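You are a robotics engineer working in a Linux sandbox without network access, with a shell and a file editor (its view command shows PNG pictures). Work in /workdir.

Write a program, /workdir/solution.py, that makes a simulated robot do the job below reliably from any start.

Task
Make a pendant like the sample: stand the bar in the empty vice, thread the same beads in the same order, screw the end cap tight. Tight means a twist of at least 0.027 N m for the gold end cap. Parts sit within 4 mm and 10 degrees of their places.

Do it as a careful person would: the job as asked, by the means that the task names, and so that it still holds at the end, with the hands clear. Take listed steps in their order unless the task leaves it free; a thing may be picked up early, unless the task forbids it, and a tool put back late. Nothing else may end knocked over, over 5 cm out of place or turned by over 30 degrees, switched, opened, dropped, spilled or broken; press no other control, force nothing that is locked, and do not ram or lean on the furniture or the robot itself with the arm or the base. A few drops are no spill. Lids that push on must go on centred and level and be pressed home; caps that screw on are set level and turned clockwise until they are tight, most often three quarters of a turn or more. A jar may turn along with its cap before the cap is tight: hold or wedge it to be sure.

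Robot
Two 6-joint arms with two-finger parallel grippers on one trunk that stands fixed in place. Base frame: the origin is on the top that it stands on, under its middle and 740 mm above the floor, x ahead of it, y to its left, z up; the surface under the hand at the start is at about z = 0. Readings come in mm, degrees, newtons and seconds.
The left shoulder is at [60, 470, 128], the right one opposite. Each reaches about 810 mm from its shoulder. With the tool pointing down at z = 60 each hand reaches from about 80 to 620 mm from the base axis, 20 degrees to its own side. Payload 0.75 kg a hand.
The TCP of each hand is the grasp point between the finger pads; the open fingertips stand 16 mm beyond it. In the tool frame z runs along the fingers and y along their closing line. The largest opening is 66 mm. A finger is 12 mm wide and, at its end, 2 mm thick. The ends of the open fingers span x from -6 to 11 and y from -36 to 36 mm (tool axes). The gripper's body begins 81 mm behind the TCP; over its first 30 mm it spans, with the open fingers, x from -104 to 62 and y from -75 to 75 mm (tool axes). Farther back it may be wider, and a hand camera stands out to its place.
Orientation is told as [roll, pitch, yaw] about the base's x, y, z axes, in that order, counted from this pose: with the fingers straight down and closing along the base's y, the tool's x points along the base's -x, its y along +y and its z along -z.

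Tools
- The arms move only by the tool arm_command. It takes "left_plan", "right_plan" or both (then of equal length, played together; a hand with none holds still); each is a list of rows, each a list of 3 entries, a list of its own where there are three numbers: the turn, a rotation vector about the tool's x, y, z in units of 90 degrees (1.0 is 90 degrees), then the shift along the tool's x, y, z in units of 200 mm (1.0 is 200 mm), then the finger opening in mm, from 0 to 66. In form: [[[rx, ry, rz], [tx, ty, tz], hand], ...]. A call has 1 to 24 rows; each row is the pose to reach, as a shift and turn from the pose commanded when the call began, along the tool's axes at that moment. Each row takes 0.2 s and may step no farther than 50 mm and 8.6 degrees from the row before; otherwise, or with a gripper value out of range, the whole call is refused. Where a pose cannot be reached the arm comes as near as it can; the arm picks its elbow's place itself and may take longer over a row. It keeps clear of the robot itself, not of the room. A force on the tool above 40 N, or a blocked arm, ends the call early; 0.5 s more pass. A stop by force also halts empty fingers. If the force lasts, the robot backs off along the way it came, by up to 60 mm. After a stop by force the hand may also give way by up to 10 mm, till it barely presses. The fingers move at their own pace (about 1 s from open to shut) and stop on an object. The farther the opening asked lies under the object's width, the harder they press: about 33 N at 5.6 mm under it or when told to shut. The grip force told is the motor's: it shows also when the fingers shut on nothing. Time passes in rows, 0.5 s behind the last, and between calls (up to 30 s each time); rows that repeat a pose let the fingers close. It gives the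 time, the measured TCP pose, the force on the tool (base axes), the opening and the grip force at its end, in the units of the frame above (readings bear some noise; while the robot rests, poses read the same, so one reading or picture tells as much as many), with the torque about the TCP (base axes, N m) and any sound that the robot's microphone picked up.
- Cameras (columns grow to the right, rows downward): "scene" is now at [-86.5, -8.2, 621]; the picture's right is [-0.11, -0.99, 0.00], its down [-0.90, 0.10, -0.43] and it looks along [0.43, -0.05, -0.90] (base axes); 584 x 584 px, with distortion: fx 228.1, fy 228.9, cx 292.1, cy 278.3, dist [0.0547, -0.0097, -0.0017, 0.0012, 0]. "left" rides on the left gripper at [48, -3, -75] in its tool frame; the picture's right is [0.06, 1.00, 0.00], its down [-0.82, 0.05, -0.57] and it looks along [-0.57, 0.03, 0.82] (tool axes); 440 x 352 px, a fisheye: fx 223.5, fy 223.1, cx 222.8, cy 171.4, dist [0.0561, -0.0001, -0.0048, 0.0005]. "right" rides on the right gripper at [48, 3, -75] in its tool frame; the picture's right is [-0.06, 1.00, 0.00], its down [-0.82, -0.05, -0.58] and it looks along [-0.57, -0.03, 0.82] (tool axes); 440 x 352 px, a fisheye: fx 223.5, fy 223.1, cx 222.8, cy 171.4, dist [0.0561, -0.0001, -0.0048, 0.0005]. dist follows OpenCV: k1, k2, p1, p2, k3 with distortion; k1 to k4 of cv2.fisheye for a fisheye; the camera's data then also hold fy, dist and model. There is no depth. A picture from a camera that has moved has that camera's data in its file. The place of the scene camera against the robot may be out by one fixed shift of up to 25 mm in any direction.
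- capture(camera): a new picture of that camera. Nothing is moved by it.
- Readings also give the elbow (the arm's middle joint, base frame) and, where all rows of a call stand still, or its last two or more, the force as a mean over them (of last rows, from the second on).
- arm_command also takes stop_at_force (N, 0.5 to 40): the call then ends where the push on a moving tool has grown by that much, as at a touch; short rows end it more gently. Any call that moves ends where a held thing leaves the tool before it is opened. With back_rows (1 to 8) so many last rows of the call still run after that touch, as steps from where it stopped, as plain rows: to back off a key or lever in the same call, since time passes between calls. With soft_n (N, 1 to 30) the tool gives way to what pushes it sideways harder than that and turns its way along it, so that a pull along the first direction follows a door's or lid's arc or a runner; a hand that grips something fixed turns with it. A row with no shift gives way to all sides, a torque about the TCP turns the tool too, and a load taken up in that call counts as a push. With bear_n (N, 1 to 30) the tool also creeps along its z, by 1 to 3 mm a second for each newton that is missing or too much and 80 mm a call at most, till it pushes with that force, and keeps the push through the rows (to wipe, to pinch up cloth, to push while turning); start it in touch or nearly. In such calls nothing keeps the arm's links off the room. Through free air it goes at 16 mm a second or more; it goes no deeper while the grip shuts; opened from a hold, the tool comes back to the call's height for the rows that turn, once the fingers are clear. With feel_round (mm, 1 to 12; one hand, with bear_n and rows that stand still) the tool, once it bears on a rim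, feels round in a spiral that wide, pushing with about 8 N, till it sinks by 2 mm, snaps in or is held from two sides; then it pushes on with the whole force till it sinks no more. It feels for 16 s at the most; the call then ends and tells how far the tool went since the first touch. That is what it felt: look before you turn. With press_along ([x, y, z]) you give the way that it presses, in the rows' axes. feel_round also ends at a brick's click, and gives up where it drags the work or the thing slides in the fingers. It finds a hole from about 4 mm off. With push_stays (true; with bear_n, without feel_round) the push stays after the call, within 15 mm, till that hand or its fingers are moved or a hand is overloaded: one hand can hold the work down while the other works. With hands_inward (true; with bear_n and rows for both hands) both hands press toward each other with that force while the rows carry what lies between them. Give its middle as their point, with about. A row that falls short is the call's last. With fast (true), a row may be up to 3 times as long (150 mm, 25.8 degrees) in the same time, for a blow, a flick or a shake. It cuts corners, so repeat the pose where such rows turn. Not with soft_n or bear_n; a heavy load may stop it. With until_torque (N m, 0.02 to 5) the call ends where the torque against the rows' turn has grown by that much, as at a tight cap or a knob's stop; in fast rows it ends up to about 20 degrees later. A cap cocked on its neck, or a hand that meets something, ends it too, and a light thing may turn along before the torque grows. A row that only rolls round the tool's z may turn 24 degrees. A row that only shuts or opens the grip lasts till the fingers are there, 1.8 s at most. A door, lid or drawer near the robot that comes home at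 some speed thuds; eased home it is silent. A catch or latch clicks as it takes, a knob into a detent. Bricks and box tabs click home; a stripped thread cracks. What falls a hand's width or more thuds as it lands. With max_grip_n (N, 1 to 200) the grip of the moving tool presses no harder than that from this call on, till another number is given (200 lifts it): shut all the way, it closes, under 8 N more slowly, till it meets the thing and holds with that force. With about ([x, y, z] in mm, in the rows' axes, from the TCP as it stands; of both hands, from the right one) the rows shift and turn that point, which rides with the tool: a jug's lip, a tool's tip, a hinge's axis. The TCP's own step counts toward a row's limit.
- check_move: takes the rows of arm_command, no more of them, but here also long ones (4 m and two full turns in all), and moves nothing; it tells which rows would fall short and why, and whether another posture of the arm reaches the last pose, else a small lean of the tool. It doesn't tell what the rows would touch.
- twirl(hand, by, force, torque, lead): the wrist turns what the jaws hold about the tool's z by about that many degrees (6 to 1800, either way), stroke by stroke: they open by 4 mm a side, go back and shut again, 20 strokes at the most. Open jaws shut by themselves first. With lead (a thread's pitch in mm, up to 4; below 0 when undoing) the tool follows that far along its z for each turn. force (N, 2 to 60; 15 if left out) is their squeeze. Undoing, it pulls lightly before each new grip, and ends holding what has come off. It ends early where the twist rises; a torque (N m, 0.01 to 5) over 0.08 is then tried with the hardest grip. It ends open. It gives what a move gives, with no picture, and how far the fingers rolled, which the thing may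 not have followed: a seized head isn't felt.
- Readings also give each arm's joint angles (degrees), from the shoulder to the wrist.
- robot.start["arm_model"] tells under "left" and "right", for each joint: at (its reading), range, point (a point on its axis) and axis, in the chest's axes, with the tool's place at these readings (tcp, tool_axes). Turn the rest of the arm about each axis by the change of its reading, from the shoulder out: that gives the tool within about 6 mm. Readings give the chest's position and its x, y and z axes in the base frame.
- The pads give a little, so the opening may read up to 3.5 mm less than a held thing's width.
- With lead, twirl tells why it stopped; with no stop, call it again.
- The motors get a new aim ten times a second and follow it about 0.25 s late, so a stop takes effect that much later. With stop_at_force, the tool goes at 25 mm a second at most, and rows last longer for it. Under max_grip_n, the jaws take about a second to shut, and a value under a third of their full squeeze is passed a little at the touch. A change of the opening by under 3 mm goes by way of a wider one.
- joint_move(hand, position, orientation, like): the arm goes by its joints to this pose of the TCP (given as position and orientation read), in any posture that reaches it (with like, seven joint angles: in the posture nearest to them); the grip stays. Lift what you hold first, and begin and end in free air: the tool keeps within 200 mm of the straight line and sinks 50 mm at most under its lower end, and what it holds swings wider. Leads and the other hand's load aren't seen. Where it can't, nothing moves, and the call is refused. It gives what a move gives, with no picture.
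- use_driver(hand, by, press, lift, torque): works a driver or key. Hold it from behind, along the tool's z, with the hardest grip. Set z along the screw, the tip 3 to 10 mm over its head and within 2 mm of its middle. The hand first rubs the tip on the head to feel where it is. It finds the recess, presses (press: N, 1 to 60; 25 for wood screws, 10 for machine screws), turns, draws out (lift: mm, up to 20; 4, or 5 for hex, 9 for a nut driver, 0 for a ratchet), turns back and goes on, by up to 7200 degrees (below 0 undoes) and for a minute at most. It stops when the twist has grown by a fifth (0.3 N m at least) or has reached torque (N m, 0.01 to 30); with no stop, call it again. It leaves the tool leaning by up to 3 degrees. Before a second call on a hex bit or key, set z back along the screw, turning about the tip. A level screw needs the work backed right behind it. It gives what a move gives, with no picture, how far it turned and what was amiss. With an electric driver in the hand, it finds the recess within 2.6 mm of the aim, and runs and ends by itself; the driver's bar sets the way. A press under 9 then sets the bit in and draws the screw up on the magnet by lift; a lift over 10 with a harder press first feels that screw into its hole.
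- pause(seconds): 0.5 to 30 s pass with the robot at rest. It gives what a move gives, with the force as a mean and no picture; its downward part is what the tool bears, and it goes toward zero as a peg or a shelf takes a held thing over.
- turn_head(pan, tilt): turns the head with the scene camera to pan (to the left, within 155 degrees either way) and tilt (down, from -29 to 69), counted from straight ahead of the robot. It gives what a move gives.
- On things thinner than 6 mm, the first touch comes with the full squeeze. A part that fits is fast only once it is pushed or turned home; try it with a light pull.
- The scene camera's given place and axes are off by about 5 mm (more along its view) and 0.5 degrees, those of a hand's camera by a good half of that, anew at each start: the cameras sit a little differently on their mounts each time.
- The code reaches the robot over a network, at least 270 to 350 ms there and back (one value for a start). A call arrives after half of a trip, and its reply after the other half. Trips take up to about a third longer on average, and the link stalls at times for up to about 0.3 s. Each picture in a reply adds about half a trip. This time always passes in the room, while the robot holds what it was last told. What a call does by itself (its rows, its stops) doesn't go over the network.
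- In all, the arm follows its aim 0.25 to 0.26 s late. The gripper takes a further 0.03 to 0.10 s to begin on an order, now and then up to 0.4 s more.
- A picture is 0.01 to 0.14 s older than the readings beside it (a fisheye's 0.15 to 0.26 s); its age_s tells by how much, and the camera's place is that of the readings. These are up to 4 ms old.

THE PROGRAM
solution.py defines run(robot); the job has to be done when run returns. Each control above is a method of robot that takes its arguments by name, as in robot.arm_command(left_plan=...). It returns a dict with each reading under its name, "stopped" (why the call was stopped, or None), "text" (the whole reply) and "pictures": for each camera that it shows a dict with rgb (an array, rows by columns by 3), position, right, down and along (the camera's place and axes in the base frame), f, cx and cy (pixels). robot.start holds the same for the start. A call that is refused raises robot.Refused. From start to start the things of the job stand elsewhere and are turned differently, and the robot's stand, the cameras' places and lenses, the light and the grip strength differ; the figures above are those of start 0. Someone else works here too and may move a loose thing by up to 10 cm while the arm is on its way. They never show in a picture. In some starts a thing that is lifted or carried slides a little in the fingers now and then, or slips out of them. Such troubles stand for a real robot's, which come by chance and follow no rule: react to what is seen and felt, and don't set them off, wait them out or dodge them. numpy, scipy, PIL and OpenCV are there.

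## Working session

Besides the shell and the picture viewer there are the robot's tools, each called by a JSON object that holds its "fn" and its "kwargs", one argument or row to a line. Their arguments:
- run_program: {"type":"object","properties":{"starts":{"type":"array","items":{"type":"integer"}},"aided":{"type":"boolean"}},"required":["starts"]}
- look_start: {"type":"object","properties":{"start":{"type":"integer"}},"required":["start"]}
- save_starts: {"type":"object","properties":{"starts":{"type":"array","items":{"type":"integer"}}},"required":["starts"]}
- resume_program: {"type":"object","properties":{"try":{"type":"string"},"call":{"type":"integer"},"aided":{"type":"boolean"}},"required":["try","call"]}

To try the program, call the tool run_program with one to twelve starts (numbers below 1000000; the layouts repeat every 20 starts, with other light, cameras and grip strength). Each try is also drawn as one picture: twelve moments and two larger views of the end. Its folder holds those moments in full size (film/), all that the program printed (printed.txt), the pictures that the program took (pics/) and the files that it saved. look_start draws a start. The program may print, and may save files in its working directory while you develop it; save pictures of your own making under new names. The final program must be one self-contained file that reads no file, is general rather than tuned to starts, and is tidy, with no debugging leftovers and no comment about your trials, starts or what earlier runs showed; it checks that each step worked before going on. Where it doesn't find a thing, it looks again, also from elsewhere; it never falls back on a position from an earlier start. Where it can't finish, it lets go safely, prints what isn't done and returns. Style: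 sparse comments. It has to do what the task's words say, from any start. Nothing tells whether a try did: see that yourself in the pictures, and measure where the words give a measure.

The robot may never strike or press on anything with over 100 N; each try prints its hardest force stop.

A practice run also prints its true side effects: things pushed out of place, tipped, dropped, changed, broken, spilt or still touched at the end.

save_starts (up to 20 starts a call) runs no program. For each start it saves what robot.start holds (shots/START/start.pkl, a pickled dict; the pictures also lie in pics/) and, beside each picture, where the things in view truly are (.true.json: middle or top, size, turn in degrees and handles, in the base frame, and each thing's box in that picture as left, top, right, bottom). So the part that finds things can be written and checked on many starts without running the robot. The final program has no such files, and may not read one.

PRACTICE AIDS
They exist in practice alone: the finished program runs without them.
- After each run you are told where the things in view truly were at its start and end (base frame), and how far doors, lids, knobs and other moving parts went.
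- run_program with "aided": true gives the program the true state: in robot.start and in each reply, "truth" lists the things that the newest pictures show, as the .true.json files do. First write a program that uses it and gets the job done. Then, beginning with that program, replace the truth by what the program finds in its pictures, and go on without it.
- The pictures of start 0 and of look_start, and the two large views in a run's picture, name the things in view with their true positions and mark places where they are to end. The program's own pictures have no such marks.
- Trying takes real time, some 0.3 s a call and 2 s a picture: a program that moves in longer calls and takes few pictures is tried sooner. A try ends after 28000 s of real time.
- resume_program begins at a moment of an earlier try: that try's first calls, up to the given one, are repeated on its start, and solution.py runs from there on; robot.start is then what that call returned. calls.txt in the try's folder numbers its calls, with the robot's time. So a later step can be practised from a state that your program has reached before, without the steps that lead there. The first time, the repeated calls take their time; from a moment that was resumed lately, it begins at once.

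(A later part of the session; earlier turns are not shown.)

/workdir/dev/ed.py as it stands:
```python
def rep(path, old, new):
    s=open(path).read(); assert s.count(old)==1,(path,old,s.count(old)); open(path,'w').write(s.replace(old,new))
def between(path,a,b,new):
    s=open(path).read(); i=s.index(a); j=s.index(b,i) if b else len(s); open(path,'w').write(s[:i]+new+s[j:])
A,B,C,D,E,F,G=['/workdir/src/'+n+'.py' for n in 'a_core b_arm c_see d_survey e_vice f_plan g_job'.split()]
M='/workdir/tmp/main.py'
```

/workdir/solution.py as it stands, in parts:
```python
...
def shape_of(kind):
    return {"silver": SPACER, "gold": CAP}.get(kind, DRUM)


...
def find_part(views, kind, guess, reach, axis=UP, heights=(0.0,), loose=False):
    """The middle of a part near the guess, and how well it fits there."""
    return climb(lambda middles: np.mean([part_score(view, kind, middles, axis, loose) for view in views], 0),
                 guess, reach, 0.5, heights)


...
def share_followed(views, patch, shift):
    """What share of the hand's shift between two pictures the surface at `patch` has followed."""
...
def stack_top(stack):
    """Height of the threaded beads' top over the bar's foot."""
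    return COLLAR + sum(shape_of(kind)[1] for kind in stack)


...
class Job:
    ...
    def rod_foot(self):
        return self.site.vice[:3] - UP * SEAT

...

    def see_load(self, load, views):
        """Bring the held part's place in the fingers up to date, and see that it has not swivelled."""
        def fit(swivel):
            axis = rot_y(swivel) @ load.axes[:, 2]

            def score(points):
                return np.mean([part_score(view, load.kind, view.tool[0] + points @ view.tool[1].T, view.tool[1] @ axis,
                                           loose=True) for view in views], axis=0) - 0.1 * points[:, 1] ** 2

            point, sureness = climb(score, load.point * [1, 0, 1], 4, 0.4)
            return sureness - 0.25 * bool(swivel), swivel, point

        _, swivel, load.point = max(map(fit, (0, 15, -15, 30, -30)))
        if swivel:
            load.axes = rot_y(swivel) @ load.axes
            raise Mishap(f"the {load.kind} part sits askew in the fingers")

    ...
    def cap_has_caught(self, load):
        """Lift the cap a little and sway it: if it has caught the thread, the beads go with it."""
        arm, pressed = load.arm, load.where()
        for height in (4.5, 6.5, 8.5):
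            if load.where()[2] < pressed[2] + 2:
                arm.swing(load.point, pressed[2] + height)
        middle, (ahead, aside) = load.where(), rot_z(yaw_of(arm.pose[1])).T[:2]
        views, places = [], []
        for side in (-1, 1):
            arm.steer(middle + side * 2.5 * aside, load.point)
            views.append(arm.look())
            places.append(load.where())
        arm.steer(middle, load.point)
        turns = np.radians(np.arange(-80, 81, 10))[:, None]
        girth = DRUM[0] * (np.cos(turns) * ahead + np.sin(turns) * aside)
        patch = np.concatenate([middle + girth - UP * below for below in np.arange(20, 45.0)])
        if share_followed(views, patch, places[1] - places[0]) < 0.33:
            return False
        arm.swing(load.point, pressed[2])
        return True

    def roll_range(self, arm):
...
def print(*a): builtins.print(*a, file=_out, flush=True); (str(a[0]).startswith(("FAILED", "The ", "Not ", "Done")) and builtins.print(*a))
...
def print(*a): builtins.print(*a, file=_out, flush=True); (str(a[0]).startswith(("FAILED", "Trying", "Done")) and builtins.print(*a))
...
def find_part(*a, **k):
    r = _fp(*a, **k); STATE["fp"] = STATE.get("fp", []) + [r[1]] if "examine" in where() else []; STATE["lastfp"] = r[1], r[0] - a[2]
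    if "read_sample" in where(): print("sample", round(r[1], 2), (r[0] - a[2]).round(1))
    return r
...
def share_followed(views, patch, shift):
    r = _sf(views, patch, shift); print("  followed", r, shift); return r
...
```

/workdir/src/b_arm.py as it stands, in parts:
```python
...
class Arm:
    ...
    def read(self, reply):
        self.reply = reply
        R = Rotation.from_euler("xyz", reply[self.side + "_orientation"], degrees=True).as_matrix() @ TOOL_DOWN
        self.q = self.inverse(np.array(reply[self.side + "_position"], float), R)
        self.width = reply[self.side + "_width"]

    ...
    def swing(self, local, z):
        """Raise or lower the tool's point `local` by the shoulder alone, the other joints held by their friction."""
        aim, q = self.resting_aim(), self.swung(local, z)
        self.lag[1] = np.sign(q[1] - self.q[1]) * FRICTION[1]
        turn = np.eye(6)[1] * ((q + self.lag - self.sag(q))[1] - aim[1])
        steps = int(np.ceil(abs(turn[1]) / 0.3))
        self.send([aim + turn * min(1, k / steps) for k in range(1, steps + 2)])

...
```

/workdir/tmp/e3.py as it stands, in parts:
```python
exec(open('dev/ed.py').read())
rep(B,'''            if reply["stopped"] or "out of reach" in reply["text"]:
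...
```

```bash
cd /workdir; cp -r src tmp/src_bak7; python - <<'EOF'
exec(open('dev/ed.py').read())
rep(G,'''        if share_followed(views, patch, places[1] - places[0]) < 0.33:
            return False
        arm.swing(load.point, pressed[2])
        return True
''','''        if share_followed(views, patch, places[1] - places[0]) < 0.33 or max(map(self.off_beads, views, places)) > 3.5:
            return False
        arm.swing(load.point, pressed[2])
        return True

    def off_beads(self, view, cap):
        """How far the cap is seen to be to the side of the line of the beads."""
        foot, kind = self.rod_foot(), self.stack[-2]
        share = (stack_top(self.stack[:-1]) - shape_of(kind)[1] / 2 + 2) / (cap - foot)[2]
        bead = find_part([view], kind, foot + (cap - foot) * share, 7)[0]
        return abs((foot + (bead - foot) / share - cap) @ view.tool[1][:, 1])
''')
rep(G,'''    def see_load(self, load, views):''','''    def see_load(self, load, views):''')
rep(G,"return sureness - 0.25 * bool(swivel), swivel, point","return sureness - 0.45 / len(views) ** 0.5 * bool(swivel), swivel, point")
EOF
python -c "print(0.45/3**0.5)"; cat src/*.py > solution.py; python -c "import solution"; wc solution.py; cat src/a_core.py src/b_arm.py
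```

```text
0.2598076211353316
  2268  13077 105121 solution.py
"""Make a bead pendant like the sample: bar into the vice, beads onto the bar, cap screwed tight.

Lengths are in mm and angles in degrees, in the robot's base frame unless said otherwise.
"""
from contextlib import suppress
from itertools import product

import cv2
import numpy as np
from scipy import ndimage
from scipy.optimize import least_squares
from scipy.spatial.transform import Rotation

UP = np.array([0.0, 0.0, 1.0])
TOOL_DOWN = np.diag([-1.0, 1.0, -1.0])


class Trouble(Exception):
    """A step that did not work and cannot be made good."""


class Mishap(Trouble):
    """Something went wrong that a new attempt may make good."""


# ---------------------------------------------------------------- geometry

def rot_y(deg):
    c, s = np.cos(np.radians(deg)), np.sin(np.radians(deg))
    return np.array([[c, 0, s], [0, 1, 0], [-s, 0, c]])


def rot_z(deg):
    c, s = np.cos(np.radians(deg)), np.sin(np.radians(deg))
    return np.array([[c, -s, 0], [s, c, 0], [0, 0, 1]])


def from_rotvec(deg):
    return cv2.Rodrigues(np.radians(np.asarray(deg, float)))[0]


def to_rotvec(R):
    return Rotation.from_matrix(R).as_rotvec(degrees=True)


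def wrap(deg, period=360.0):
    return (deg + period / 2) % period - period / 2


def norm(v):
    return np.linalg.norm(v, axis=-1)


def unit(v):
    return v / np.maximum(norm(v), 1e-9)[..., None]


def heading(v):
    return np.degrees(np.arctan2(v[1], v[0]))


def flat_dir(deg):
    return rot_z(deg)[:, 0]


def at_height(p, z):
    return np.array([p[0], p[1], z], float)


def tool_axes(yaw, lean=0.0):
    """Fingers down, the camera looking towards `yaw`; with `lean` the tips swing that way too."""
    return rot_z(yaw) @ rot_y(-lean) @ TOOL_DOWN


def yaw_of(R):
    return heading(R[:, 1]) - 90


def lean_of(R):
    return np.degrees(np.arctan2(-R[2, 0], -R[2, 2]))


# ---------------------------------------------------------------- pictures

class View:
    """A picture together with the place and axes of its camera."""

    def __init__(self, picture):
        self.rgb = np.asarray(picture["rgb"])
        self.focal = np.array([picture["f"], picture.get("fy", picture["f"])], float)
        self.middle = np.array([picture["cx"], picture["cy"]], float)
        self.dist = np.array(picture.get("dist", np.zeros(5)), float)
        self.fisheye = picture.get("model") == "fisheye"
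        self.pos = np.array(picture["position"], float)
        u, _, vt = np.linalg.svd(np.array([picture["right"], picture["down"], picture["along"]]).T)
        self.R = u @ vt

    def pixel(self, local):
        k = self.dist
        if self.fisheye:
            r = np.maximum(np.hypot(local[..., 0], local[..., 1]), 1e-9)
            t = np.arctan2(r, local[..., 2])
            s = t * t
            xy = local[..., :2] * (t * (1 + s * (k[0] + s * (k[1] + s * (k[2] + s * k[3])))) / r)[..., None]
        else:
            x, y = np.moveaxis(local[..., :2] / np.maximum(local[..., 2:], 1e-3), -1, 0)
            s = np.minimum(x * x + y * y, 4.0)
            g = 1 + s * (k[0] + s * (k[1] + s * k[4]))
            xy = np.stack([x * g + 2 * k[2] * x * y + k[3] * (s + 2 * x * x),
                           y * g + 2 * k[3] * x * y + k[2] * (s + 2 * y * y)], -1)
        return xy * self.focal + self.middle

    def project(self, points):
        return self.pixel((np.asarray(points, float) - self.pos) @ self.R)

    def ray(self, uv):
        uv = np.asarray(uv, float)
        guess = (uv - self.middle) / self.focal
        for _ in range(12):
            if self.fisheye:
                t = np.maximum(norm(guess), 1e-9)[..., None]
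                local = np.concatenate([guess * np.sin(t) / t, np.cos(t)], -1)
            else:
                local = unit(np.concatenate([guess, np.ones_like(guess[..., :1])], -1))
            guess = guess + 0.85 * (uv - self.pixel(local)) / self.focal
        return local @ self.R.T

    def hit(self, uv, z):
        d = self.ray(uv)
        return self.pos + d * ((z - self.pos[2]) / np.minimum(d[..., 2], -1e-3))[..., None]

    def px_per_mm(self, point):
        return self.focal[0] / norm(np.asarray(point) - self.pos)

    def inside(self, uv, margin=0):
        h, w = self.rgb.shape[:2]
        return ((uv[..., 0] >= margin) & (uv[..., 0] <= w - 1 - margin)
                & (uv[..., 1] >= margin) & (uv[..., 1] <= h - 1 - margin))


def sample(image, uv):
    """Bilinear values of a float32 image at any array of pixels."""
    flat = np.asarray(uv, np.float32).reshape(-1, 2)
    pad = np.zeros((-len(flat) % 1024, 2), np.float32)
    grid = np.concatenate([flat, pad]).reshape(-1, 1024, 2)
    out = cv2.remap(image, grid, None, cv2.INTER_LINEAR, borderMode=cv2.BORDER_REPLICATE)
    return out.reshape(-1, *image.shape[2:])[:len(flat)].reshape(uv.shape[:-1] + image.shape[2:])


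def find_edges(image, uv, normal, reach, sign=0):
    """Offsets along the normals to the strongest steps in the image, and their strengths.

    With a sign, only steps that rise (1) or fall (-1) along the normal count.
    """
    t = np.arange(-reach - 1.5, reach + 1.51, 0.25)
    values = sample(image, uv[:, None] + t[None, :, None] * normal[:, None])
    step = values[:, 4:] - values[:, :-4]
    if step.ndim == 3:
        step = norm(step)
    else:
        sign = np.reshape(sign, (-1, 1))
        step = np.where(sign, np.maximum(step * sign, 0), np.abs(step))
    t = t[2:-2]
    best = (step * (np.abs(t) <= reach) * (1 - 0.3 * np.abs(t) / reach)).argmax(1)
    peak = step[np.arange(len(uv)), best]
    weight = np.maximum(step - 0.6 * peak[:, None], 0) * (np.abs(t[None] - t[best][:, None]) < 1.8)
    return (weight * t).sum(1) / (weight.sum(1) + 1e-9), peak


def fit_outline(image, outline, x0, reaches, spread, sign=0, faint=0.0):
    """Fit parameters so that outline(x) -> (pixels, normals, valid) lies on edges of the image.

    Returns the parameters and the share of the valid points that met an edge.
    """
    x0 = np.array(x0, float)
    x, share = x0.copy(), 0.0
    for reach in reaches:
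        uv, normal, valid = outline(x)
        offset, strength = find_edges(image, uv, normal, reach, sign)
        use = valid & (strength > faint)
        if use.sum() < len(x) + 3:
            return x, 0.0
        target = uv + normal * offset[:, None]

        def misfit(y):
            return np.r_[((outline(y)[0] - target) * normal).sum(1)[use], (y - x0) / spread * 0.3]

        fit = least_squares(misfit, x, loss="cauchy", f_scale=max(0.35, reach / 8), max_nfev=12)
        x = fit.x
        share = (np.abs(fit.fun[:use.sum()]) < 0.6).sum() / valid.sum()
    return x, share


def outline_of(view, points, tangents, shift=0.0):
    """Pixels and unit normals (to the left of the tangents, seen from the camera) of 3D edge points."""
    uv = view.project(points + shift)
    d = unit(view.project(points + shift + 0.01 * unit(tangents)) - uv)
    return uv, np.stack([d[..., 1], -d[..., 0]], -1)


def along_edges(edges, count):
    """Points and tangents spread over straight edges, leaving out their ends."""
    t = np.linspace(0.12, 0.88, count)[:, None]
    points = np.concatenate([a + t * (b - a) for a, b in edges])
    return points, np.repeat([b - a for a, b in edges], count, axis=0)


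# ---------------------------------------------------------------- arms

TIP_Z = 16.0
TIPS = np.array([0.0, 0.0, TIP_Z])
LEAST_BEND = 18.0
OPEN = 66.0
WRIST_LIMIT, ROLL_LIMIT = 121.0, 165.0
# Edges of a finger's end in the tool frame, y counted from the pad.
FINGER_EDGES = np.array([[[12.3, 11.3, -3.3], [8.6, 1.9, 15.9]],
                         [[8.6, -0.1, 15.9], [-1.1, -0.1, 15.9]],
                         [[-1.1, -0.1, 15.9], [-11.8, 3.0, -13.3]]])
FRICTION = np.array([0.24, 0.55, 0.5, 0.1, 0.12, 0.3])
SAG = np.array([0.0, 1.15, 0.6, 0.2, 0.0, 0.0])
SHOULDER_STIFFNESS = 143000.0


class Arm:
    """One arm: its kinematics, the errors of its readings, its moves and its camera.

    Poses handed in and out are true ones; the robot's own numbers are called read or aimed.
    """

    def __init__(self, robot, side):
        self.robot, self.side = robot, side
        model = robot.start["arm_model"][side]
        joint = np.array(model["point"], float)
        self.shoulder = joint[1] + robot.start["chest position"]
        self.upper, self.fore = norm(joint[3] - joint[1]), norm(joint[5] - joint[3])
        self.hand = norm(np.array(model["tcp"]) - joint[5])
        self.offsets = np.zeros(6)
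        self.flex = np.zeros(6)
        self.white = np.ones(3)
        self.opening = OPEN
        self.read(robot.start)
        self.aim = self.forward(self.q)
        self.lag = np.zeros(6)
        first = View(robot.start["pictures"][side])
        p, R = self.forward(self.q)
        self.cam_pos = R.T @ (first.pos - p)
        self.cam_R = self.told_cam_R = R.T @ first.R

    # kinematics

    def forward(self, q):
        plane = rot_z(q[0])
        fore = plane @ rot_y(q[1] + q[2])
        R = fore @ rot_z(q[3]) @ rot_y(q[4]) @ rot_z(q[5])
        wrist = self.shoulder + self.upper * (plane @ rot_y(q[1]))[:, 2] + self.fore * fore[:, 2]
        return wrist + self.hand * R[:, 2], R

    def inverse(self, p, R):
        d = p - self.hand * R[:, 2] - self.shoulder
        a, b, c = self.upper, self.fore, norm(d)
        bend = np.arccos(np.clip((c * c - a * a - b * b) / (2 * a * b), -1, 1))
        lift = np.arctan2(np.hypot(d[0], d[1]), d[2]) - np.arctan2(b * np.sin(bend), a + b * np.cos(bend))
        arm = [heading(d), np.degrees(lift), np.degrees(bend)]
        W = (rot_z(arm[0]) @ rot_y(arm[1] + arm[2])).T @ R
        wrist = [np.arctan2(W[1, 2], W[0, 2]), np.arccos(np.clip(W[2, 2], -1, 1)), np.arctan2(W[2, 1], -W[2, 0])]
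        return np.r_[arm, np.degrees(wrist)]

    def loads(self, q):
        """How much the hand's weight bears on each joint, near 1 at most."""
        p, R = self.forward(q)
        plane = rot_z(q[0])
        mass = p - 120 * R[:, 2] - 20 * R[:, 0]
        wrist = p - self.hand * R[:, 2]
        elbow = self.shoulder + self.upper * (plane @ rot_y(q[1]))[:, 2]
        fore = plane @ rot_y(q[1] + q[2])
        joints = [(self.shoulder, plane[:, 1], 600), (elbow, plane[:, 1], 300),
                  (wrist, fore[:, 2], 100), (wrist, (fore @ rot_z(q[3]))[:, 1], 100)]
        return np.array([0] + [(axis[1] * (mass - at)[0] - axis[0] * (mass - at)[1]) / arm
                               for at, axis, arm in joints] + [0])

    def true_pose(self, q):
        return self.forward(q + self.offsets + self.flex * self.loads(q))

    def joints_for(self, p, R):
        q = self.inverse(p, R) - self.offsets
        return q - self.flex * self.loads(q)

    def can_reach(self, p, R, bend=LEAST_BEND):
        q = self.joints_for(p, R)
        return bool(bend < q[2] < 158 and -80 < q[1] < 78 and abs(q[3]) < 100 and 12 < q[4] < WRIST_LIMIT
                    and abs(q[5]) < ROLL_LIMIT)

    def within_reach(self, p, R):
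        """The pose itself or, where it lies too far out, the same fingertips with the hand leaning."""
        tips = p + R @ TIPS
        axis = unit(np.cross(tips - self.shoulder, UP))
        for lean in np.arange(0, 45, 0.5):
            turned = from_rotvec(axis * lean) @ R
            q = self.joints_for(tips - turned @ TIPS, turned)
            if q[2] > LEAST_BEND and q[4] < WRIST_LIMIT + 2:
                break
        return tips - turned @ TIPS, turned

    # readings

    def read(self, reply):
        self.reply = reply
        R = Rotation.from_euler("xyz", reply[self.side + "_orientation"], degrees=True).as_matrix() @ TOOL_DOWN
        self.q = self.inverse(np.array(reply[self.side + "_position"], float), R)
        self.width = reply[self.side + "_width"]

    @property
    def pose(self):
        return self.true_pose(self.q)

    def point(self, local):
        p, R = self.pose
        return p + R @ local

    def look(self):
        view = View(self.robot.capture(camera=self.side)["pictures"][self.side])
        view.arm, view.q, view.width = self, self.q.copy(), self.width
        return self.place_view(view)

    def place_view(self, view):
        view.tool = p, R = self.true_pose(view.q)
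        view.pos, view.R = p + R @ self.cam_pos, R @ self.cam_R
        return view

    def find_own_fingers(self, views):
        """Correct the camera's place on the hand by where the open fingertips show."""
        found = []
        for view in views:
            p, R = view.tool
            edges = []
            for side in (-1, 1):
                ends = (FINGER_EDGES + [0, view.width / 2, 0]) * [1, side, 1]
                edges += list(ends if side < 0 else ends[:, ::-1])
            points, tangents = along_edges(edges, 10)

            def outline(x):
                uv, normal = outline_of(view, p + (points - x) @ R.T, tangents @ R.T)
                return uv, normal, np.ones(len(uv), bool)

            grey = cv2.GaussianBlur(view.rgb.astype(np.float32).mean(2), (0, 0), 0.6)
            shift, share = fit_outline(grey, outline, np.zeros(3), (24, 14, 8, 4, 3, 3), 8.0, sign=1)
            if share > 0.8:
                found.append(shift)
        if found:
            self.cam_pos = self.cam_pos + np.median(found, axis=0)
        return len(found)

    # moves

    def send(self, aims, opening=None, **options):
        """Play joint aims as rows, splitting those that would step too far."""
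        self.opening = self.opening if opening is None else float(opening)
        poses = [self.aim]
        for p, R in map(self.forward, aims):
            p0, R0 = poses[-1]
            turn = to_rotvec(R0.T @ R)
            rolls_only = norm(turn[:2]) + norm(p - p0) < 0.1
            n = int(1 + max(norm(p - p0) / 48, norm(turn) / (23 if rolls_only else 8.3)))
            poses += [(p0 + t * (p - p0), R0 @ from_rotvec(t * turn)) for t in np.arange(1, n) / n] + [(p, R)]
        for i in range(1, len(poses), 24):
            p0, R0 = self.aim
            rows = [[(to_rotvec(R0.T @ R) / 90).tolist(), (R0.T @ (p - p0) / 200).tolist(), self.opening]
                    for p, R in poses[i:i + 24]]
            reply = self.robot.arm_command(**{self.side + "_plan": rows}, **options)
            self.read(reply)
            self.aim = poses[i:i + 24][-1]
            if reply["stopped"] or "out of reach" in reply["text"]:
                self.aim = self.forward(self.q)
                self.regain_aim()
                if reply["stopped"]:
                    raise Mishap(reply["stopped"])
                break

    def regain_aim(self):
        """Rows are relative; a joint move is the only order that names an absolute pose."""
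        p, R = self.forward(self.q - self.sag(self.q))
        angles = Rotation.from_matrix(R @ TOOL_DOWN).as_euler("xyz", degrees=True)
        with suppress(self.robot.Refused):
            self.read(self.robot.joint_move(hand=self.side, position=p.tolist(), orientation=angles.tolist(),
                                            like=self.reply[self.side + "_joint angles"]))
            self.aim, self.lag = (p, R), np.zeros(6)

    def sag(self, q):
        return SAG * self.loads(q)

    def line(self, p, R, step, start=None):
        """True poses along a straight line; the roll takes the way that its joint allows."""
        p0, R0 = self.pose if start is None else start
        q0, q1 = self.inverse(p0, R0), self.inverse(p, R)
        turn = wrap(q1[0] - q0[0]) - (q1[5] - q0[5])
        rest = to_rotvec(R0.T @ rot_z(-turn) @ R)
        if norm(rest) > 60:
            spin = to_rotvec(R @ R0.T)[2]
            turn += wrap(spin - turn)
            rest = to_rotvec(R0.T @ rot_z(-turn) @ R)
        n = int(max(1, np.ceil(norm(p - p0) / step), np.ceil((abs(turn) + norm(rest)) / 6.5)))
        return [(p0 + t * (p - p0), rot_z(t * turn) @ R0 @ from_rotvec(t * rest)) for t in np.arange(1, n + 1) / n]

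    def follow(self, poses, opening=None, hold=1, **options):
        """Go through true poses, aiming each joint ahead by its friction and sag."""
        aims, last = [], self.q
        for pose in poses:
            q = self.joints_for(*self.within_reach(*pose))
            self.lag = np.clip(self.lag + 4 * (q - last), -FRICTION, FRICTION)
            aims.append(q + self.lag - self.sag(q))
            last = q
        self.send(aims + aims[-1:] * hold, opening, **options)

    def move(self, p, R=None, opening=None, step=25.0, **options):
        self.follow(self.line(np.asarray(p, float), self.pose[1] if R is None else R, step), opening, **options)

    def swung(self, local, z):
        """The joint readings at which the shoulder alone has brought the tool's point `local` to height z."""
        q, shoulder = self.q.copy(), np.eye(6)[1]
        for _ in range(3):
            here, there = (p[2] + R[2] @ local for p, R in map(self.true_pose, (q, q + shoulder)))
            q += shoulder * (z - here) / (there - here)
        return q

    def resting_aim(self):
        """The present aim without the lead that would let the big joints creep."""
        aim = self.inverse(*self.aim) - self.lag * [1, 1, 1, 0, 0, 0]
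        self.lag[:3] = 0
        return aim

    def steer(self, point, local, tolerance=0.5):
        """Aim the tool's point `local` at `point` with the wrist, which has the least friction.

        A difference in height is left to the shoulder.
        """
        for _ in range(6):
            q = self.swung(local, point[2])
            here, *nudged = [(p + R @ local)[:2] for p, R in map(self.true_pose, q + np.eye(6)[[0, 3, 4]] * [[0], [1], [1]])]
            if norm(point[:2] - here) < tolerance:
                break
            aim = self.resting_aim()
            aim[3:5] += 0.7 * np.linalg.solve((nudged - here).T, point[:2] - here)
            self.send([aim])

    def swing(self, local, z):
        """Raise or lower the tool's point `local` by the shoulder alone, the other joints held by their friction."""
        aim, q = self.resting_aim(), self.swung(local, z)
        self.lag[1] = np.sign(q[1] - self.q[1]) * FRICTION[1]
        turn = np.eye(6)[1] * ((q + self.lag - self.sag(q))[1] - aim[1])
        steps = int(np.ceil(abs(turn[1]) / 0.3))
        self.send([aim + turn * min(1, k / steps) for k in range(1, steps + 2)])

    def give(self, local):
        """How far a swing must be aimed past what the tool's point `local` rests on for each newton of push."""
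        return norm((self.point(local) - self.shoulder)[:2]) ** 2 / SHOULDER_STIFFNESS

    def ease_down(self, local, z):
        """Lower the tool's point `local` past z, or till a light push takes it no farther."""
        stride, heights = np.clip(4.5 * self.give(local), 1.3, 7), [np.inf, np.inf, self.point(local)[2]]
        while heights[-1] > z and heights[-3] - heights[-1] > 0.4 * stride:
            self.swing(local, max(heights[-1] - stride, z - 4))
            heights.append(self.point(local)[2])

    def touch(self, local, expected, lowest):
        """Lower the tool's point `local` till it stops following: at about the expected height, or for long."""
        z, heights = self.point(local)[2], [np.inf] * 8
        while heights[-1] > lowest:
            z = min(z, heights[-1]) - 1.2
            self.swing(local, z)
            heights.append(self.point(local)[2])
            stalled = heights[-4] - heights[-1] < 1.3 if heights[-1] < expected + 3 else heights[-9] - heights[-1] < 3
            if stalled or heights[-1] - z > max(1.8, 12 * self.give(local)):
                break

    def grip(self, opening, **options):
        self.send([self.resting_aim()] * 2, opening, **options)

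    def roll(self, by):
        """Turn the last joint alone. Returns the torque read against a clockwise turn."""
        aim, steps = self.resting_aim(), int(np.ceil(abs(by) / 20 + 1e-6))
        self.send([aim + np.eye(6)[5] * by * k / steps for k in range(1, steps + 1)])
        return -self.forward(self.q)[1][:, 2] @ self.reply[self.side + "_wrist_torque"]
```

{"fn": "run_program", "kwargs": {
  "starts": [1000,1001,1002,1003,1004,1005]
}}

```text
start 1000: the program ran to its end; ended at 1350 s after 830 calls; force stops 0; side effects: none; picture: runs/041_start1000/film.png
truly, at the start (base frame, mm): bead vice middle [162.0, -145.0, 24.0], turned -174.0 degrees; pendant bar middle [181.0, -83.0, 57.0], turned 0.0 degrees; silver spacer bead middle [353.0, 113.0, 4.0], turned -138.0 degrees; teal drum bead middle [129.0, 76.0, 6.0], turned 56.0 degrees; purple drum bead middle [208.0, 12.0, 18.0], turned 43.0 degrees; orange drum bead middle [59.0, 158.0, 6.0], turned -55.0 degrees; blue drum bead middle [426.0, 78.0, 6.0], turned 4.0 degrees; silver spacer bead middle [281.0, 2.0, 16.0], turned 152.0 degrees; gold end cap middle [150.0, 28.0, 18.0], turned 80.0 degrees; green drum bead middle [269.0, 106.0, 18.0], turned -90.0 degrees; pink drum bead middle [221.0, 150.0, 18.0], turned -90.0 degrees; sample pendant middle [260.0, -145.0, 64.0], turned -90.0 degrees; beading board middle [221.0, -10.0, 13.0], turned -90.0 degrees
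truly, at the end (base frame, mm): bead vice middle [162.0, -144.0, 24.0], turned 172.0 degrees; silver spacer bead middle [163.0, -143.0, 98.0], turned 166.0 degrees; teal drum bead middle [163.0, -144.0, 55.0], turned 115.0 degrees; purple drum bead middle [163.0, -144.0, 66.0], turned 48.0 degrees; orange drum bead middle [163.0, -143.0, 77.0], turned -56.0 degrees; blue drum bead middle [163.0, -143.0, 88.0], turned -11.0 degrees; silver spacer bead middle [163.0, -144.0, 46.0], turned 175.0 degrees; gold end cap middle [163.0, -144.0, 109.0], turned 65.0 degrees; sample pendant middle [260.0, -145.0, 64.0], turned -90.0 degrees; pink drum bead middle [221.0, 150.0, 18.0], turned -90.0 degrees; green drum bead middle [269.0, 106.0, 18.0], turned -90.0 degrees
The sample, from the vice up: silver, teal, purple, orange, blue, silver
Trying again: the silver part sits askew in the fingers
Done: the cap took a twist of 0.109 N m.

start 1001: the program ran to its end; ended at 1270 s after 779 calls; force stops 0; side effects: none; picture: runs/041_start1001/film.png
truly, at the start (base frame, mm): bead vice middle [183.0, -182.0, 12.0], turned -89.0 degrees; pendant bar middle [269.0, 133.0, 57.0], turned -180.0 degrees; silver spacer bead middle [159.0, 44.0, 16.0], turned 0.0 degrees; teal drum bead middle [350.0, 42.0, 6.0], turned -32.0 degrees; purple drum bead middle [154.0, 1.0, 18.0], turned 143.0 degrees; orange drum bead middle [324.0, -22.0, 6.0], turned -175.0 degrees; blue drum bead middle [440.0, -97.0, 6.0], turned -151.0 degrees; silver spacer bead middle [89.0, -53.0, 4.0], turned 83.0 degrees; gold end cap middle [302.0, -98.0, 18.0], turned 74.0 degrees; beading board middle [229.0, 60.0, 13.0], turned 90.0 degrees; green drum bead middle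 [181.0, -56.0, 18.0], turned 90.0 degrees; pink drum bead middle [229.0, -100.0, 18.0], turned 90.0 degrees; sample pendant middle [190.0, 195.0, 64.0], turned 90.0 degrees
truly, at the end (base frame, mm): bead vice middle [184.0, -181.0, 12.0], turned -101.0 degrees; silver spacer bead middle [184.0, -180.0, 86.0], turned -9.0 degrees; teal drum bead middle [184.0, -180.0, 43.0], turned -34.0 degrees; purple drum bead middle [184.0, -181.0, 54.0], turned 127.0 degrees; orange drum bead middle [184.0, -180.0, 65.0], turned -116.0 degrees; blue drum bead middle [184.0, -180.0, 76.0], turned -139.0 degrees; gold end cap middle [184.0, -181.0, 97.0], turned 75.0 degrees; sample pendant middle [190.0, 195.0, 64.0], turned 90.0 degrees; pink drum bead middle [229.0, -100.0, 18.0], turned 90.0 degrees; beading board middle [229.0, 60.0, 13.0], turned 90.0 degrees; green drum bead middle [181.0, -56.0, 18.0], turned 90.0 degrees
The sample, from the vice up: silver, teal, purple, orange, blue, silver
Done: the cap took a twist of 0.090 N m.

start 1002: the program ran to its end; ended at 1284 s after 782 calls; force stops 0; side effects: none; picture: runs/041_start1002/film.png
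truly, at the start (base frame, mm): bead vice middle [293.0, 11.0, 24.0], turned 74.0 degrees; pendant bar middle [275.0, 86.0, 57.0], turned -179.0 degrees; silver spacer bead middle [159.0, 5.0, 16.0], turned 11.0 degrees; teal drum bead middle [188.0, -43.0, 18.0], turned -61.0 degrees; purple drum bead middle [206.0, -217.0, 6.0], turned 113.0 degrees; orange drum bead middle [367.0, 168.0, 6.0], turned -39.0 degrees; blue drum bead middle [323.0, -81.0, 7.0], turned -85.0 degrees; silver spacer bead middle [303.0, 103.0, 16.0], turned -148.0 degrees; gold end cap middle [111.0, 86.0, 6.0], turned 97.0 degrees; sample pendant middle [196.0, 147.0, 64.0], turned 91.0 degrees; beading board middle [236.0, 12.0, 13.0], turned 91.0 degrees; pink drum bead middle [238.0, -148.0, 18.0], turned 91.0 degrees; green drum bead middle [189.0, -105.0, 18.0], turned 91.0 degrees
truly, at the end (base frame, mm): bead vice middle [204.0, 9.0, 24.0], turned 68.0 degrees; pendant bar middle [204.0, 9.0, 66.0], turned -114.0 degrees; silver spacer bead middle [204.0, 9.0, 98.0], turned -5.0 degrees; teal drum bead middle [204.0, 9.0, 55.0], turned -81.0 degrees; purple drum bead middle [204.0, 10.0, 66.0], turned 118.0 degrees; orange drum bead middle [204.0, 9.0, 77.0], turned -83.0 degrees; blue drum bead middle [204.0, 9.0, 88.0], turned -170.0 degrees; silver spacer bead middle [204.0, 10.0, 46.0], turned 99.0 degrees; gold end cap middle [204.0, 9.0, 109.0], turned 71.0 degrees; sample pendant middle [196.0, 147.0, 64.0], turned 91.0 degrees; pink drum bead middle [238.0, -148.0, 18.0], turned 91.0 degrees; green drum bead middle [189.0, -105.0, 18.0], turned 91.0 degrees
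The sample, from the vice up: silver, teal, purple, orange, blue, silver
Done: the cap took a twist of 0.073 N m.

start 1003: the program ran to its end; ended at 1292 s after 813 calls; force stops 0; side effects: none; picture: runs/041_start1003/film.png
truly, at the start (base frame, mm): bead vice middle [174.0, 138.0, 24.0], turned 159.0 degrees; pendant bar middle [269.0, 183.0, 57.0], turned 180.0 degrees; silver spacer bead middle [189.0, 34.0, 16.0], turned -152.0 degrees; teal drum bead middle [199.0, -79.0, 18.0], turned -141.0 degrees; purple drum bead middle [293.0, 110.0, 18.0], turned 83.0 degrees; orange drum bead middle [272.0, -125.0, 6.0], turned -6.0 degrees; blue drum bead middle [439.0, -38.0, 6.0], turned 114.0 degrees; silver spacer bead middle [404.0, -9.0, 4.0], turned -177.0 degrees; gold end cap middle [261.0, 124.0, 18.0], turned 104.0 degrees; pink drum bead middle [229.0, -50.0, 18.0], turned 90.0 degrees; green drum bead middle [181.0, -6.0, 18.0], turned 90.0 degrees; beading board middle [229.0, 110.0, 13.0], turned 90.0 degrees; sample pendant middle [190.0, 245.0, 64.0], turned 90.0 degrees
truly, at the end (base frame, mm): bead vice middle [174.0, 136.0, 24.0], turned 147.0 degrees; silver spacer bead middle [173.0, 135.0, 98.0], turned -157.0 degrees; teal drum bead middle [174.0, 135.0, 55.0], turned -143.0 degrees; purple drum bead middle [174.0, 135.0, 66.0], turned 54.0 degrees; orange drum bead middle [174.0, 135.0, 77.0], turned 23.0 degrees; blue drum bead middle [174.0, 135.0, 88.0], turned 68.0 degrees; silver spacer bead middle [174.0, 135.0, 46.0], turned -131.0 degrees; gold end cap middle [174.0, 134.0, 109.0], turned 76.0 degrees; sample pendant middle [190.0, 245.0, 64.0], turned 90.0 degrees; beading board middle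 [229.0, 110.0, 13.0], turned 90.0 degrees; pink drum bead middle [229.0, -50.0, 18.0], turned 90.0 degrees
The sample, from the vice up: silver, teal, purple, orange, blue, silver
Done: the cap took a twist of 0.086 N m.

start 1004: the program ran to its end; ended at 1400 s after 838 calls; force stops 0; side effects: none; picture: runs/041_start1004/film.png
truly, at the start (base frame, mm): bead vice middle [282.0, 103.0, 19.0], turned -77.0 degrees; pendant bar middle [219.0, 133.0, 57.0], turned 180.0 degrees; silver spacer bead middle [135.0, -145.0, 4.0], turned -103.0 degrees; teal drum bead middle [123.0, 49.0, 18.0], turned 173.0 degrees; purple drum bead middle [357.0, -168.0, 6.0], turned -141.0 degrees; orange drum bead middle [320.0, -156.0, 6.0], turned -54.0 degrees; blue drum bead middle [121.0, -9.0, 18.0], turned -78.0 degrees; silver spacer bead middle [51.0, -196.0, 4.0], turned 130.0 degrees; gold end cap middle [146.0, 248.0, 18.0], turned -16.0 degrees; sample pendant middle [140.0, 195.0, 64.0], turned 90.0 degrees; pink drum bead middle [179.0, -100.0, 18.0], turned 90.0 degrees; beading board middle [179.0, 60.0, 13.0], turned 90.0 degrees; green drum bead middle [131.0, -56.0, 18.0], turned 90.0 degrees
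truly, at the end (base frame, mm): bead vice middle [297.0, 101.0, 12.0], turned -87.0 degrees; pendant bar middle [297.0, 101.0, 54.0], turned -89.0 degrees; silver spacer bead middle [297.0, 101.0, 86.0], turned -128.0 degrees; teal drum bead middle [297.0, 101.0, 43.0], turned 175.0 degrees; purple drum bead middle [297.0, 101.0, 54.0], turned -130.0 degrees; orange drum bead middle [297.0, 101.0, 65.0], turned -25.0 degrees; blue drum bead middle [297.0, 100.0, 76.0], turned -107.0 degrees; gold end cap middle [297.0, 101.0, 97.0], turned -1.0 degrees; sample pendant middle [140.0, 195.0, 64.0], turned 90.0 degrees; pink drum bead middle [179.0, -100.0, 18.0], turned 90.0 degrees; beading board middle [179.0, 60.0, 13.0], turned 90.0 degrees
The sample, from the vice up: silver, teal, purple, orange, blue, silver
Done: the cap took a twist of 0.077 N m.

start 1005: the program ran to its end; ended at 1256 s after 789 calls; force stops 0; side effects: none; picture: runs/041_start1005/film.png
truly, at the start (base frame, mm): bead vice middle [170.0, -50.0, 24.0], turned 1.0 degrees; pendant bar middle [219.0, 83.0, 57.0], turned -180.0 degrees; silver spacer bead middle [15.0, -138.0, 4.0], turned -62.0 degrees; teal drum bead middle [139.0, 270.0, 6.0], turned -138.0 degrees; purple drum bead middle [363.0, -62.0, 6.0], turned 116.0 degrees; orange drum bead middle [344.0, 119.0, 6.0], turned 45.0 degrees; blue drum bead middle [244.0, 174.0, 18.0], turned 115.0 degrees; silver spacer bead middle [295.0, 17.0, 4.0], turned 38.0 degrees; gold end cap middle [169.0, -120.0, 18.0], turned 110.0 degrees; beading board middle [179.0, 10.0, 13.0], turned 90.0 degrees; sample pendant middle [140.0, 145.0, 64.0], turned 90.0 degrees; pink drum bead middle [179.0,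 -150.0, 18.0], turned 90.0 degrees; green drum bead middle [131.0, -106.0, 18.0], turned 90.0 degrees
truly, at the end (base frame, mm): bead vice middle [170.0, -50.0, 24.0], turned -6.0 degrees; pendant bar middle [170.0, -50.0, 66.0], turned 172.0 degrees; silver spacer bead middle [171.0, -50.0, 98.0], turned -143.0 degrees; teal drum bead middle [170.0, -50.0, 55.0], turned -158.0 degrees; purple drum bead middle [171.0, -50.0, 66.0], turned 117.0 degrees; orange drum bead middle [170.0, -50.0, 77.0], turned -2.0 degrees; blue drum bead middle [171.0, -50.0, 88.0], turned 64.0 degrees; silver spacer bead middle [171.0, -50.0, 46.0], turned 28.0 degrees; gold end cap middle [170.0, -50.0, 109.0], turned -140.0 degrees; pink drum bead middle [179.0, -150.0, 18.0], turned 90.0 degrees; sample pendant middle [140.0, 145.0, 64.0], turned 90.0 degrees; green drum bead middle [131.0, -106.0, 18.0], turned 90.0 degrees
The sample, from the vice up: silver, teal, purple, orange, blue, silver
Done: the cap took a twist of 0.054 N m.
```

View /workdir/runs/041_start1000/film.png

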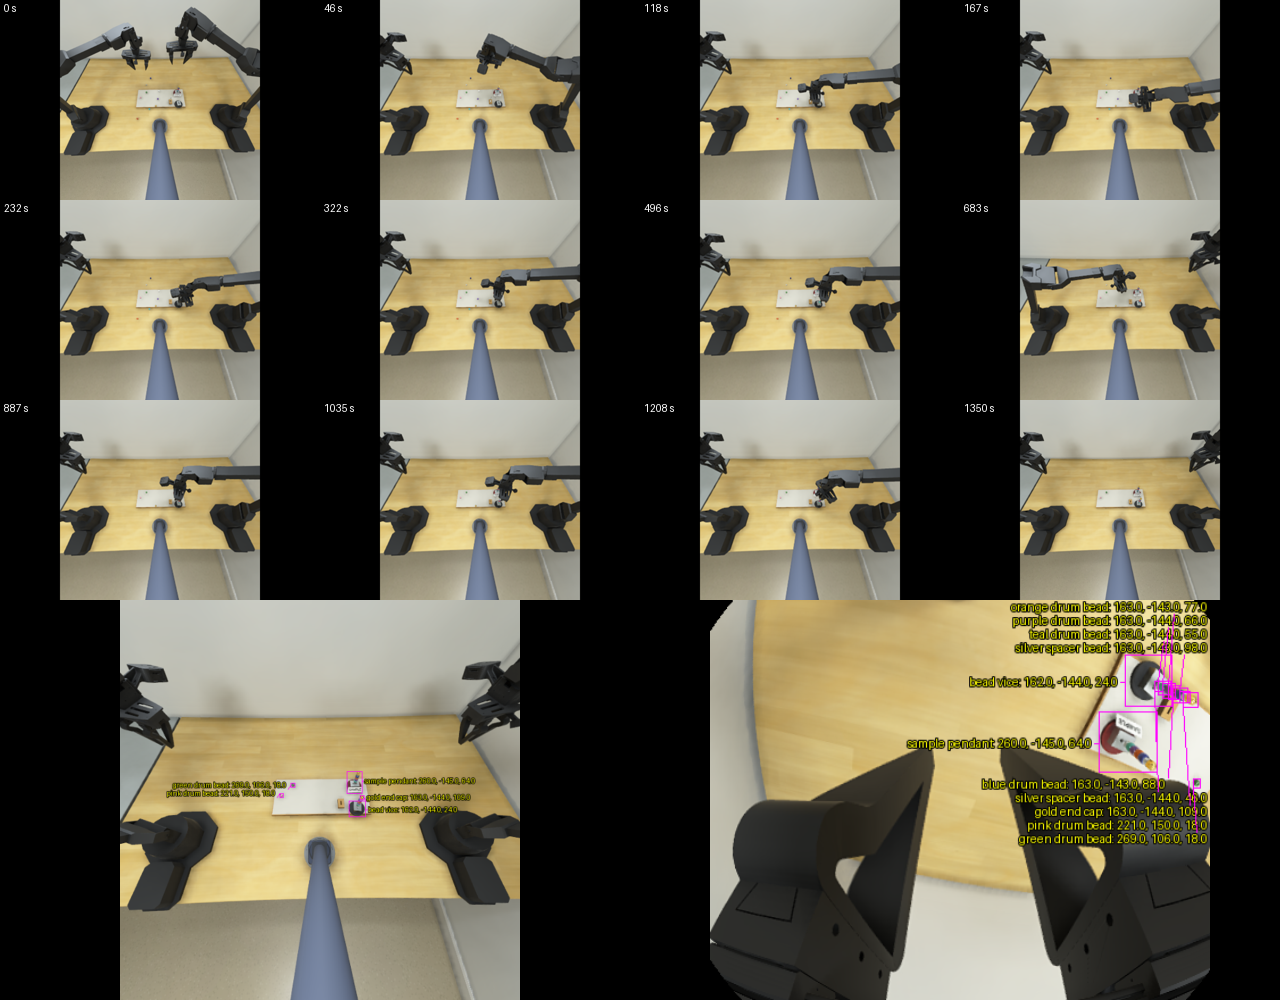

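```bash
cd /workdir; ls runs/041_start1000; cat runs/041_start1000/printed.txt; tail -5 runs/041_start1000/calls.txt
```

```text
calls.txt
film
film.png
pics
printed.txt
solution.py
The sample, from the vice up: silver, teal, purple, orange, blue, silver
Trying again: the silver part sits askew in the fingers
Done: the cap took a twist of 0.109 N m.
826 1342.5 s arm_command
827 1342.8 s capture
828 1345.0 s arm_command
829 1349.2 s arm_command
830 1350.2 s joint_move
```

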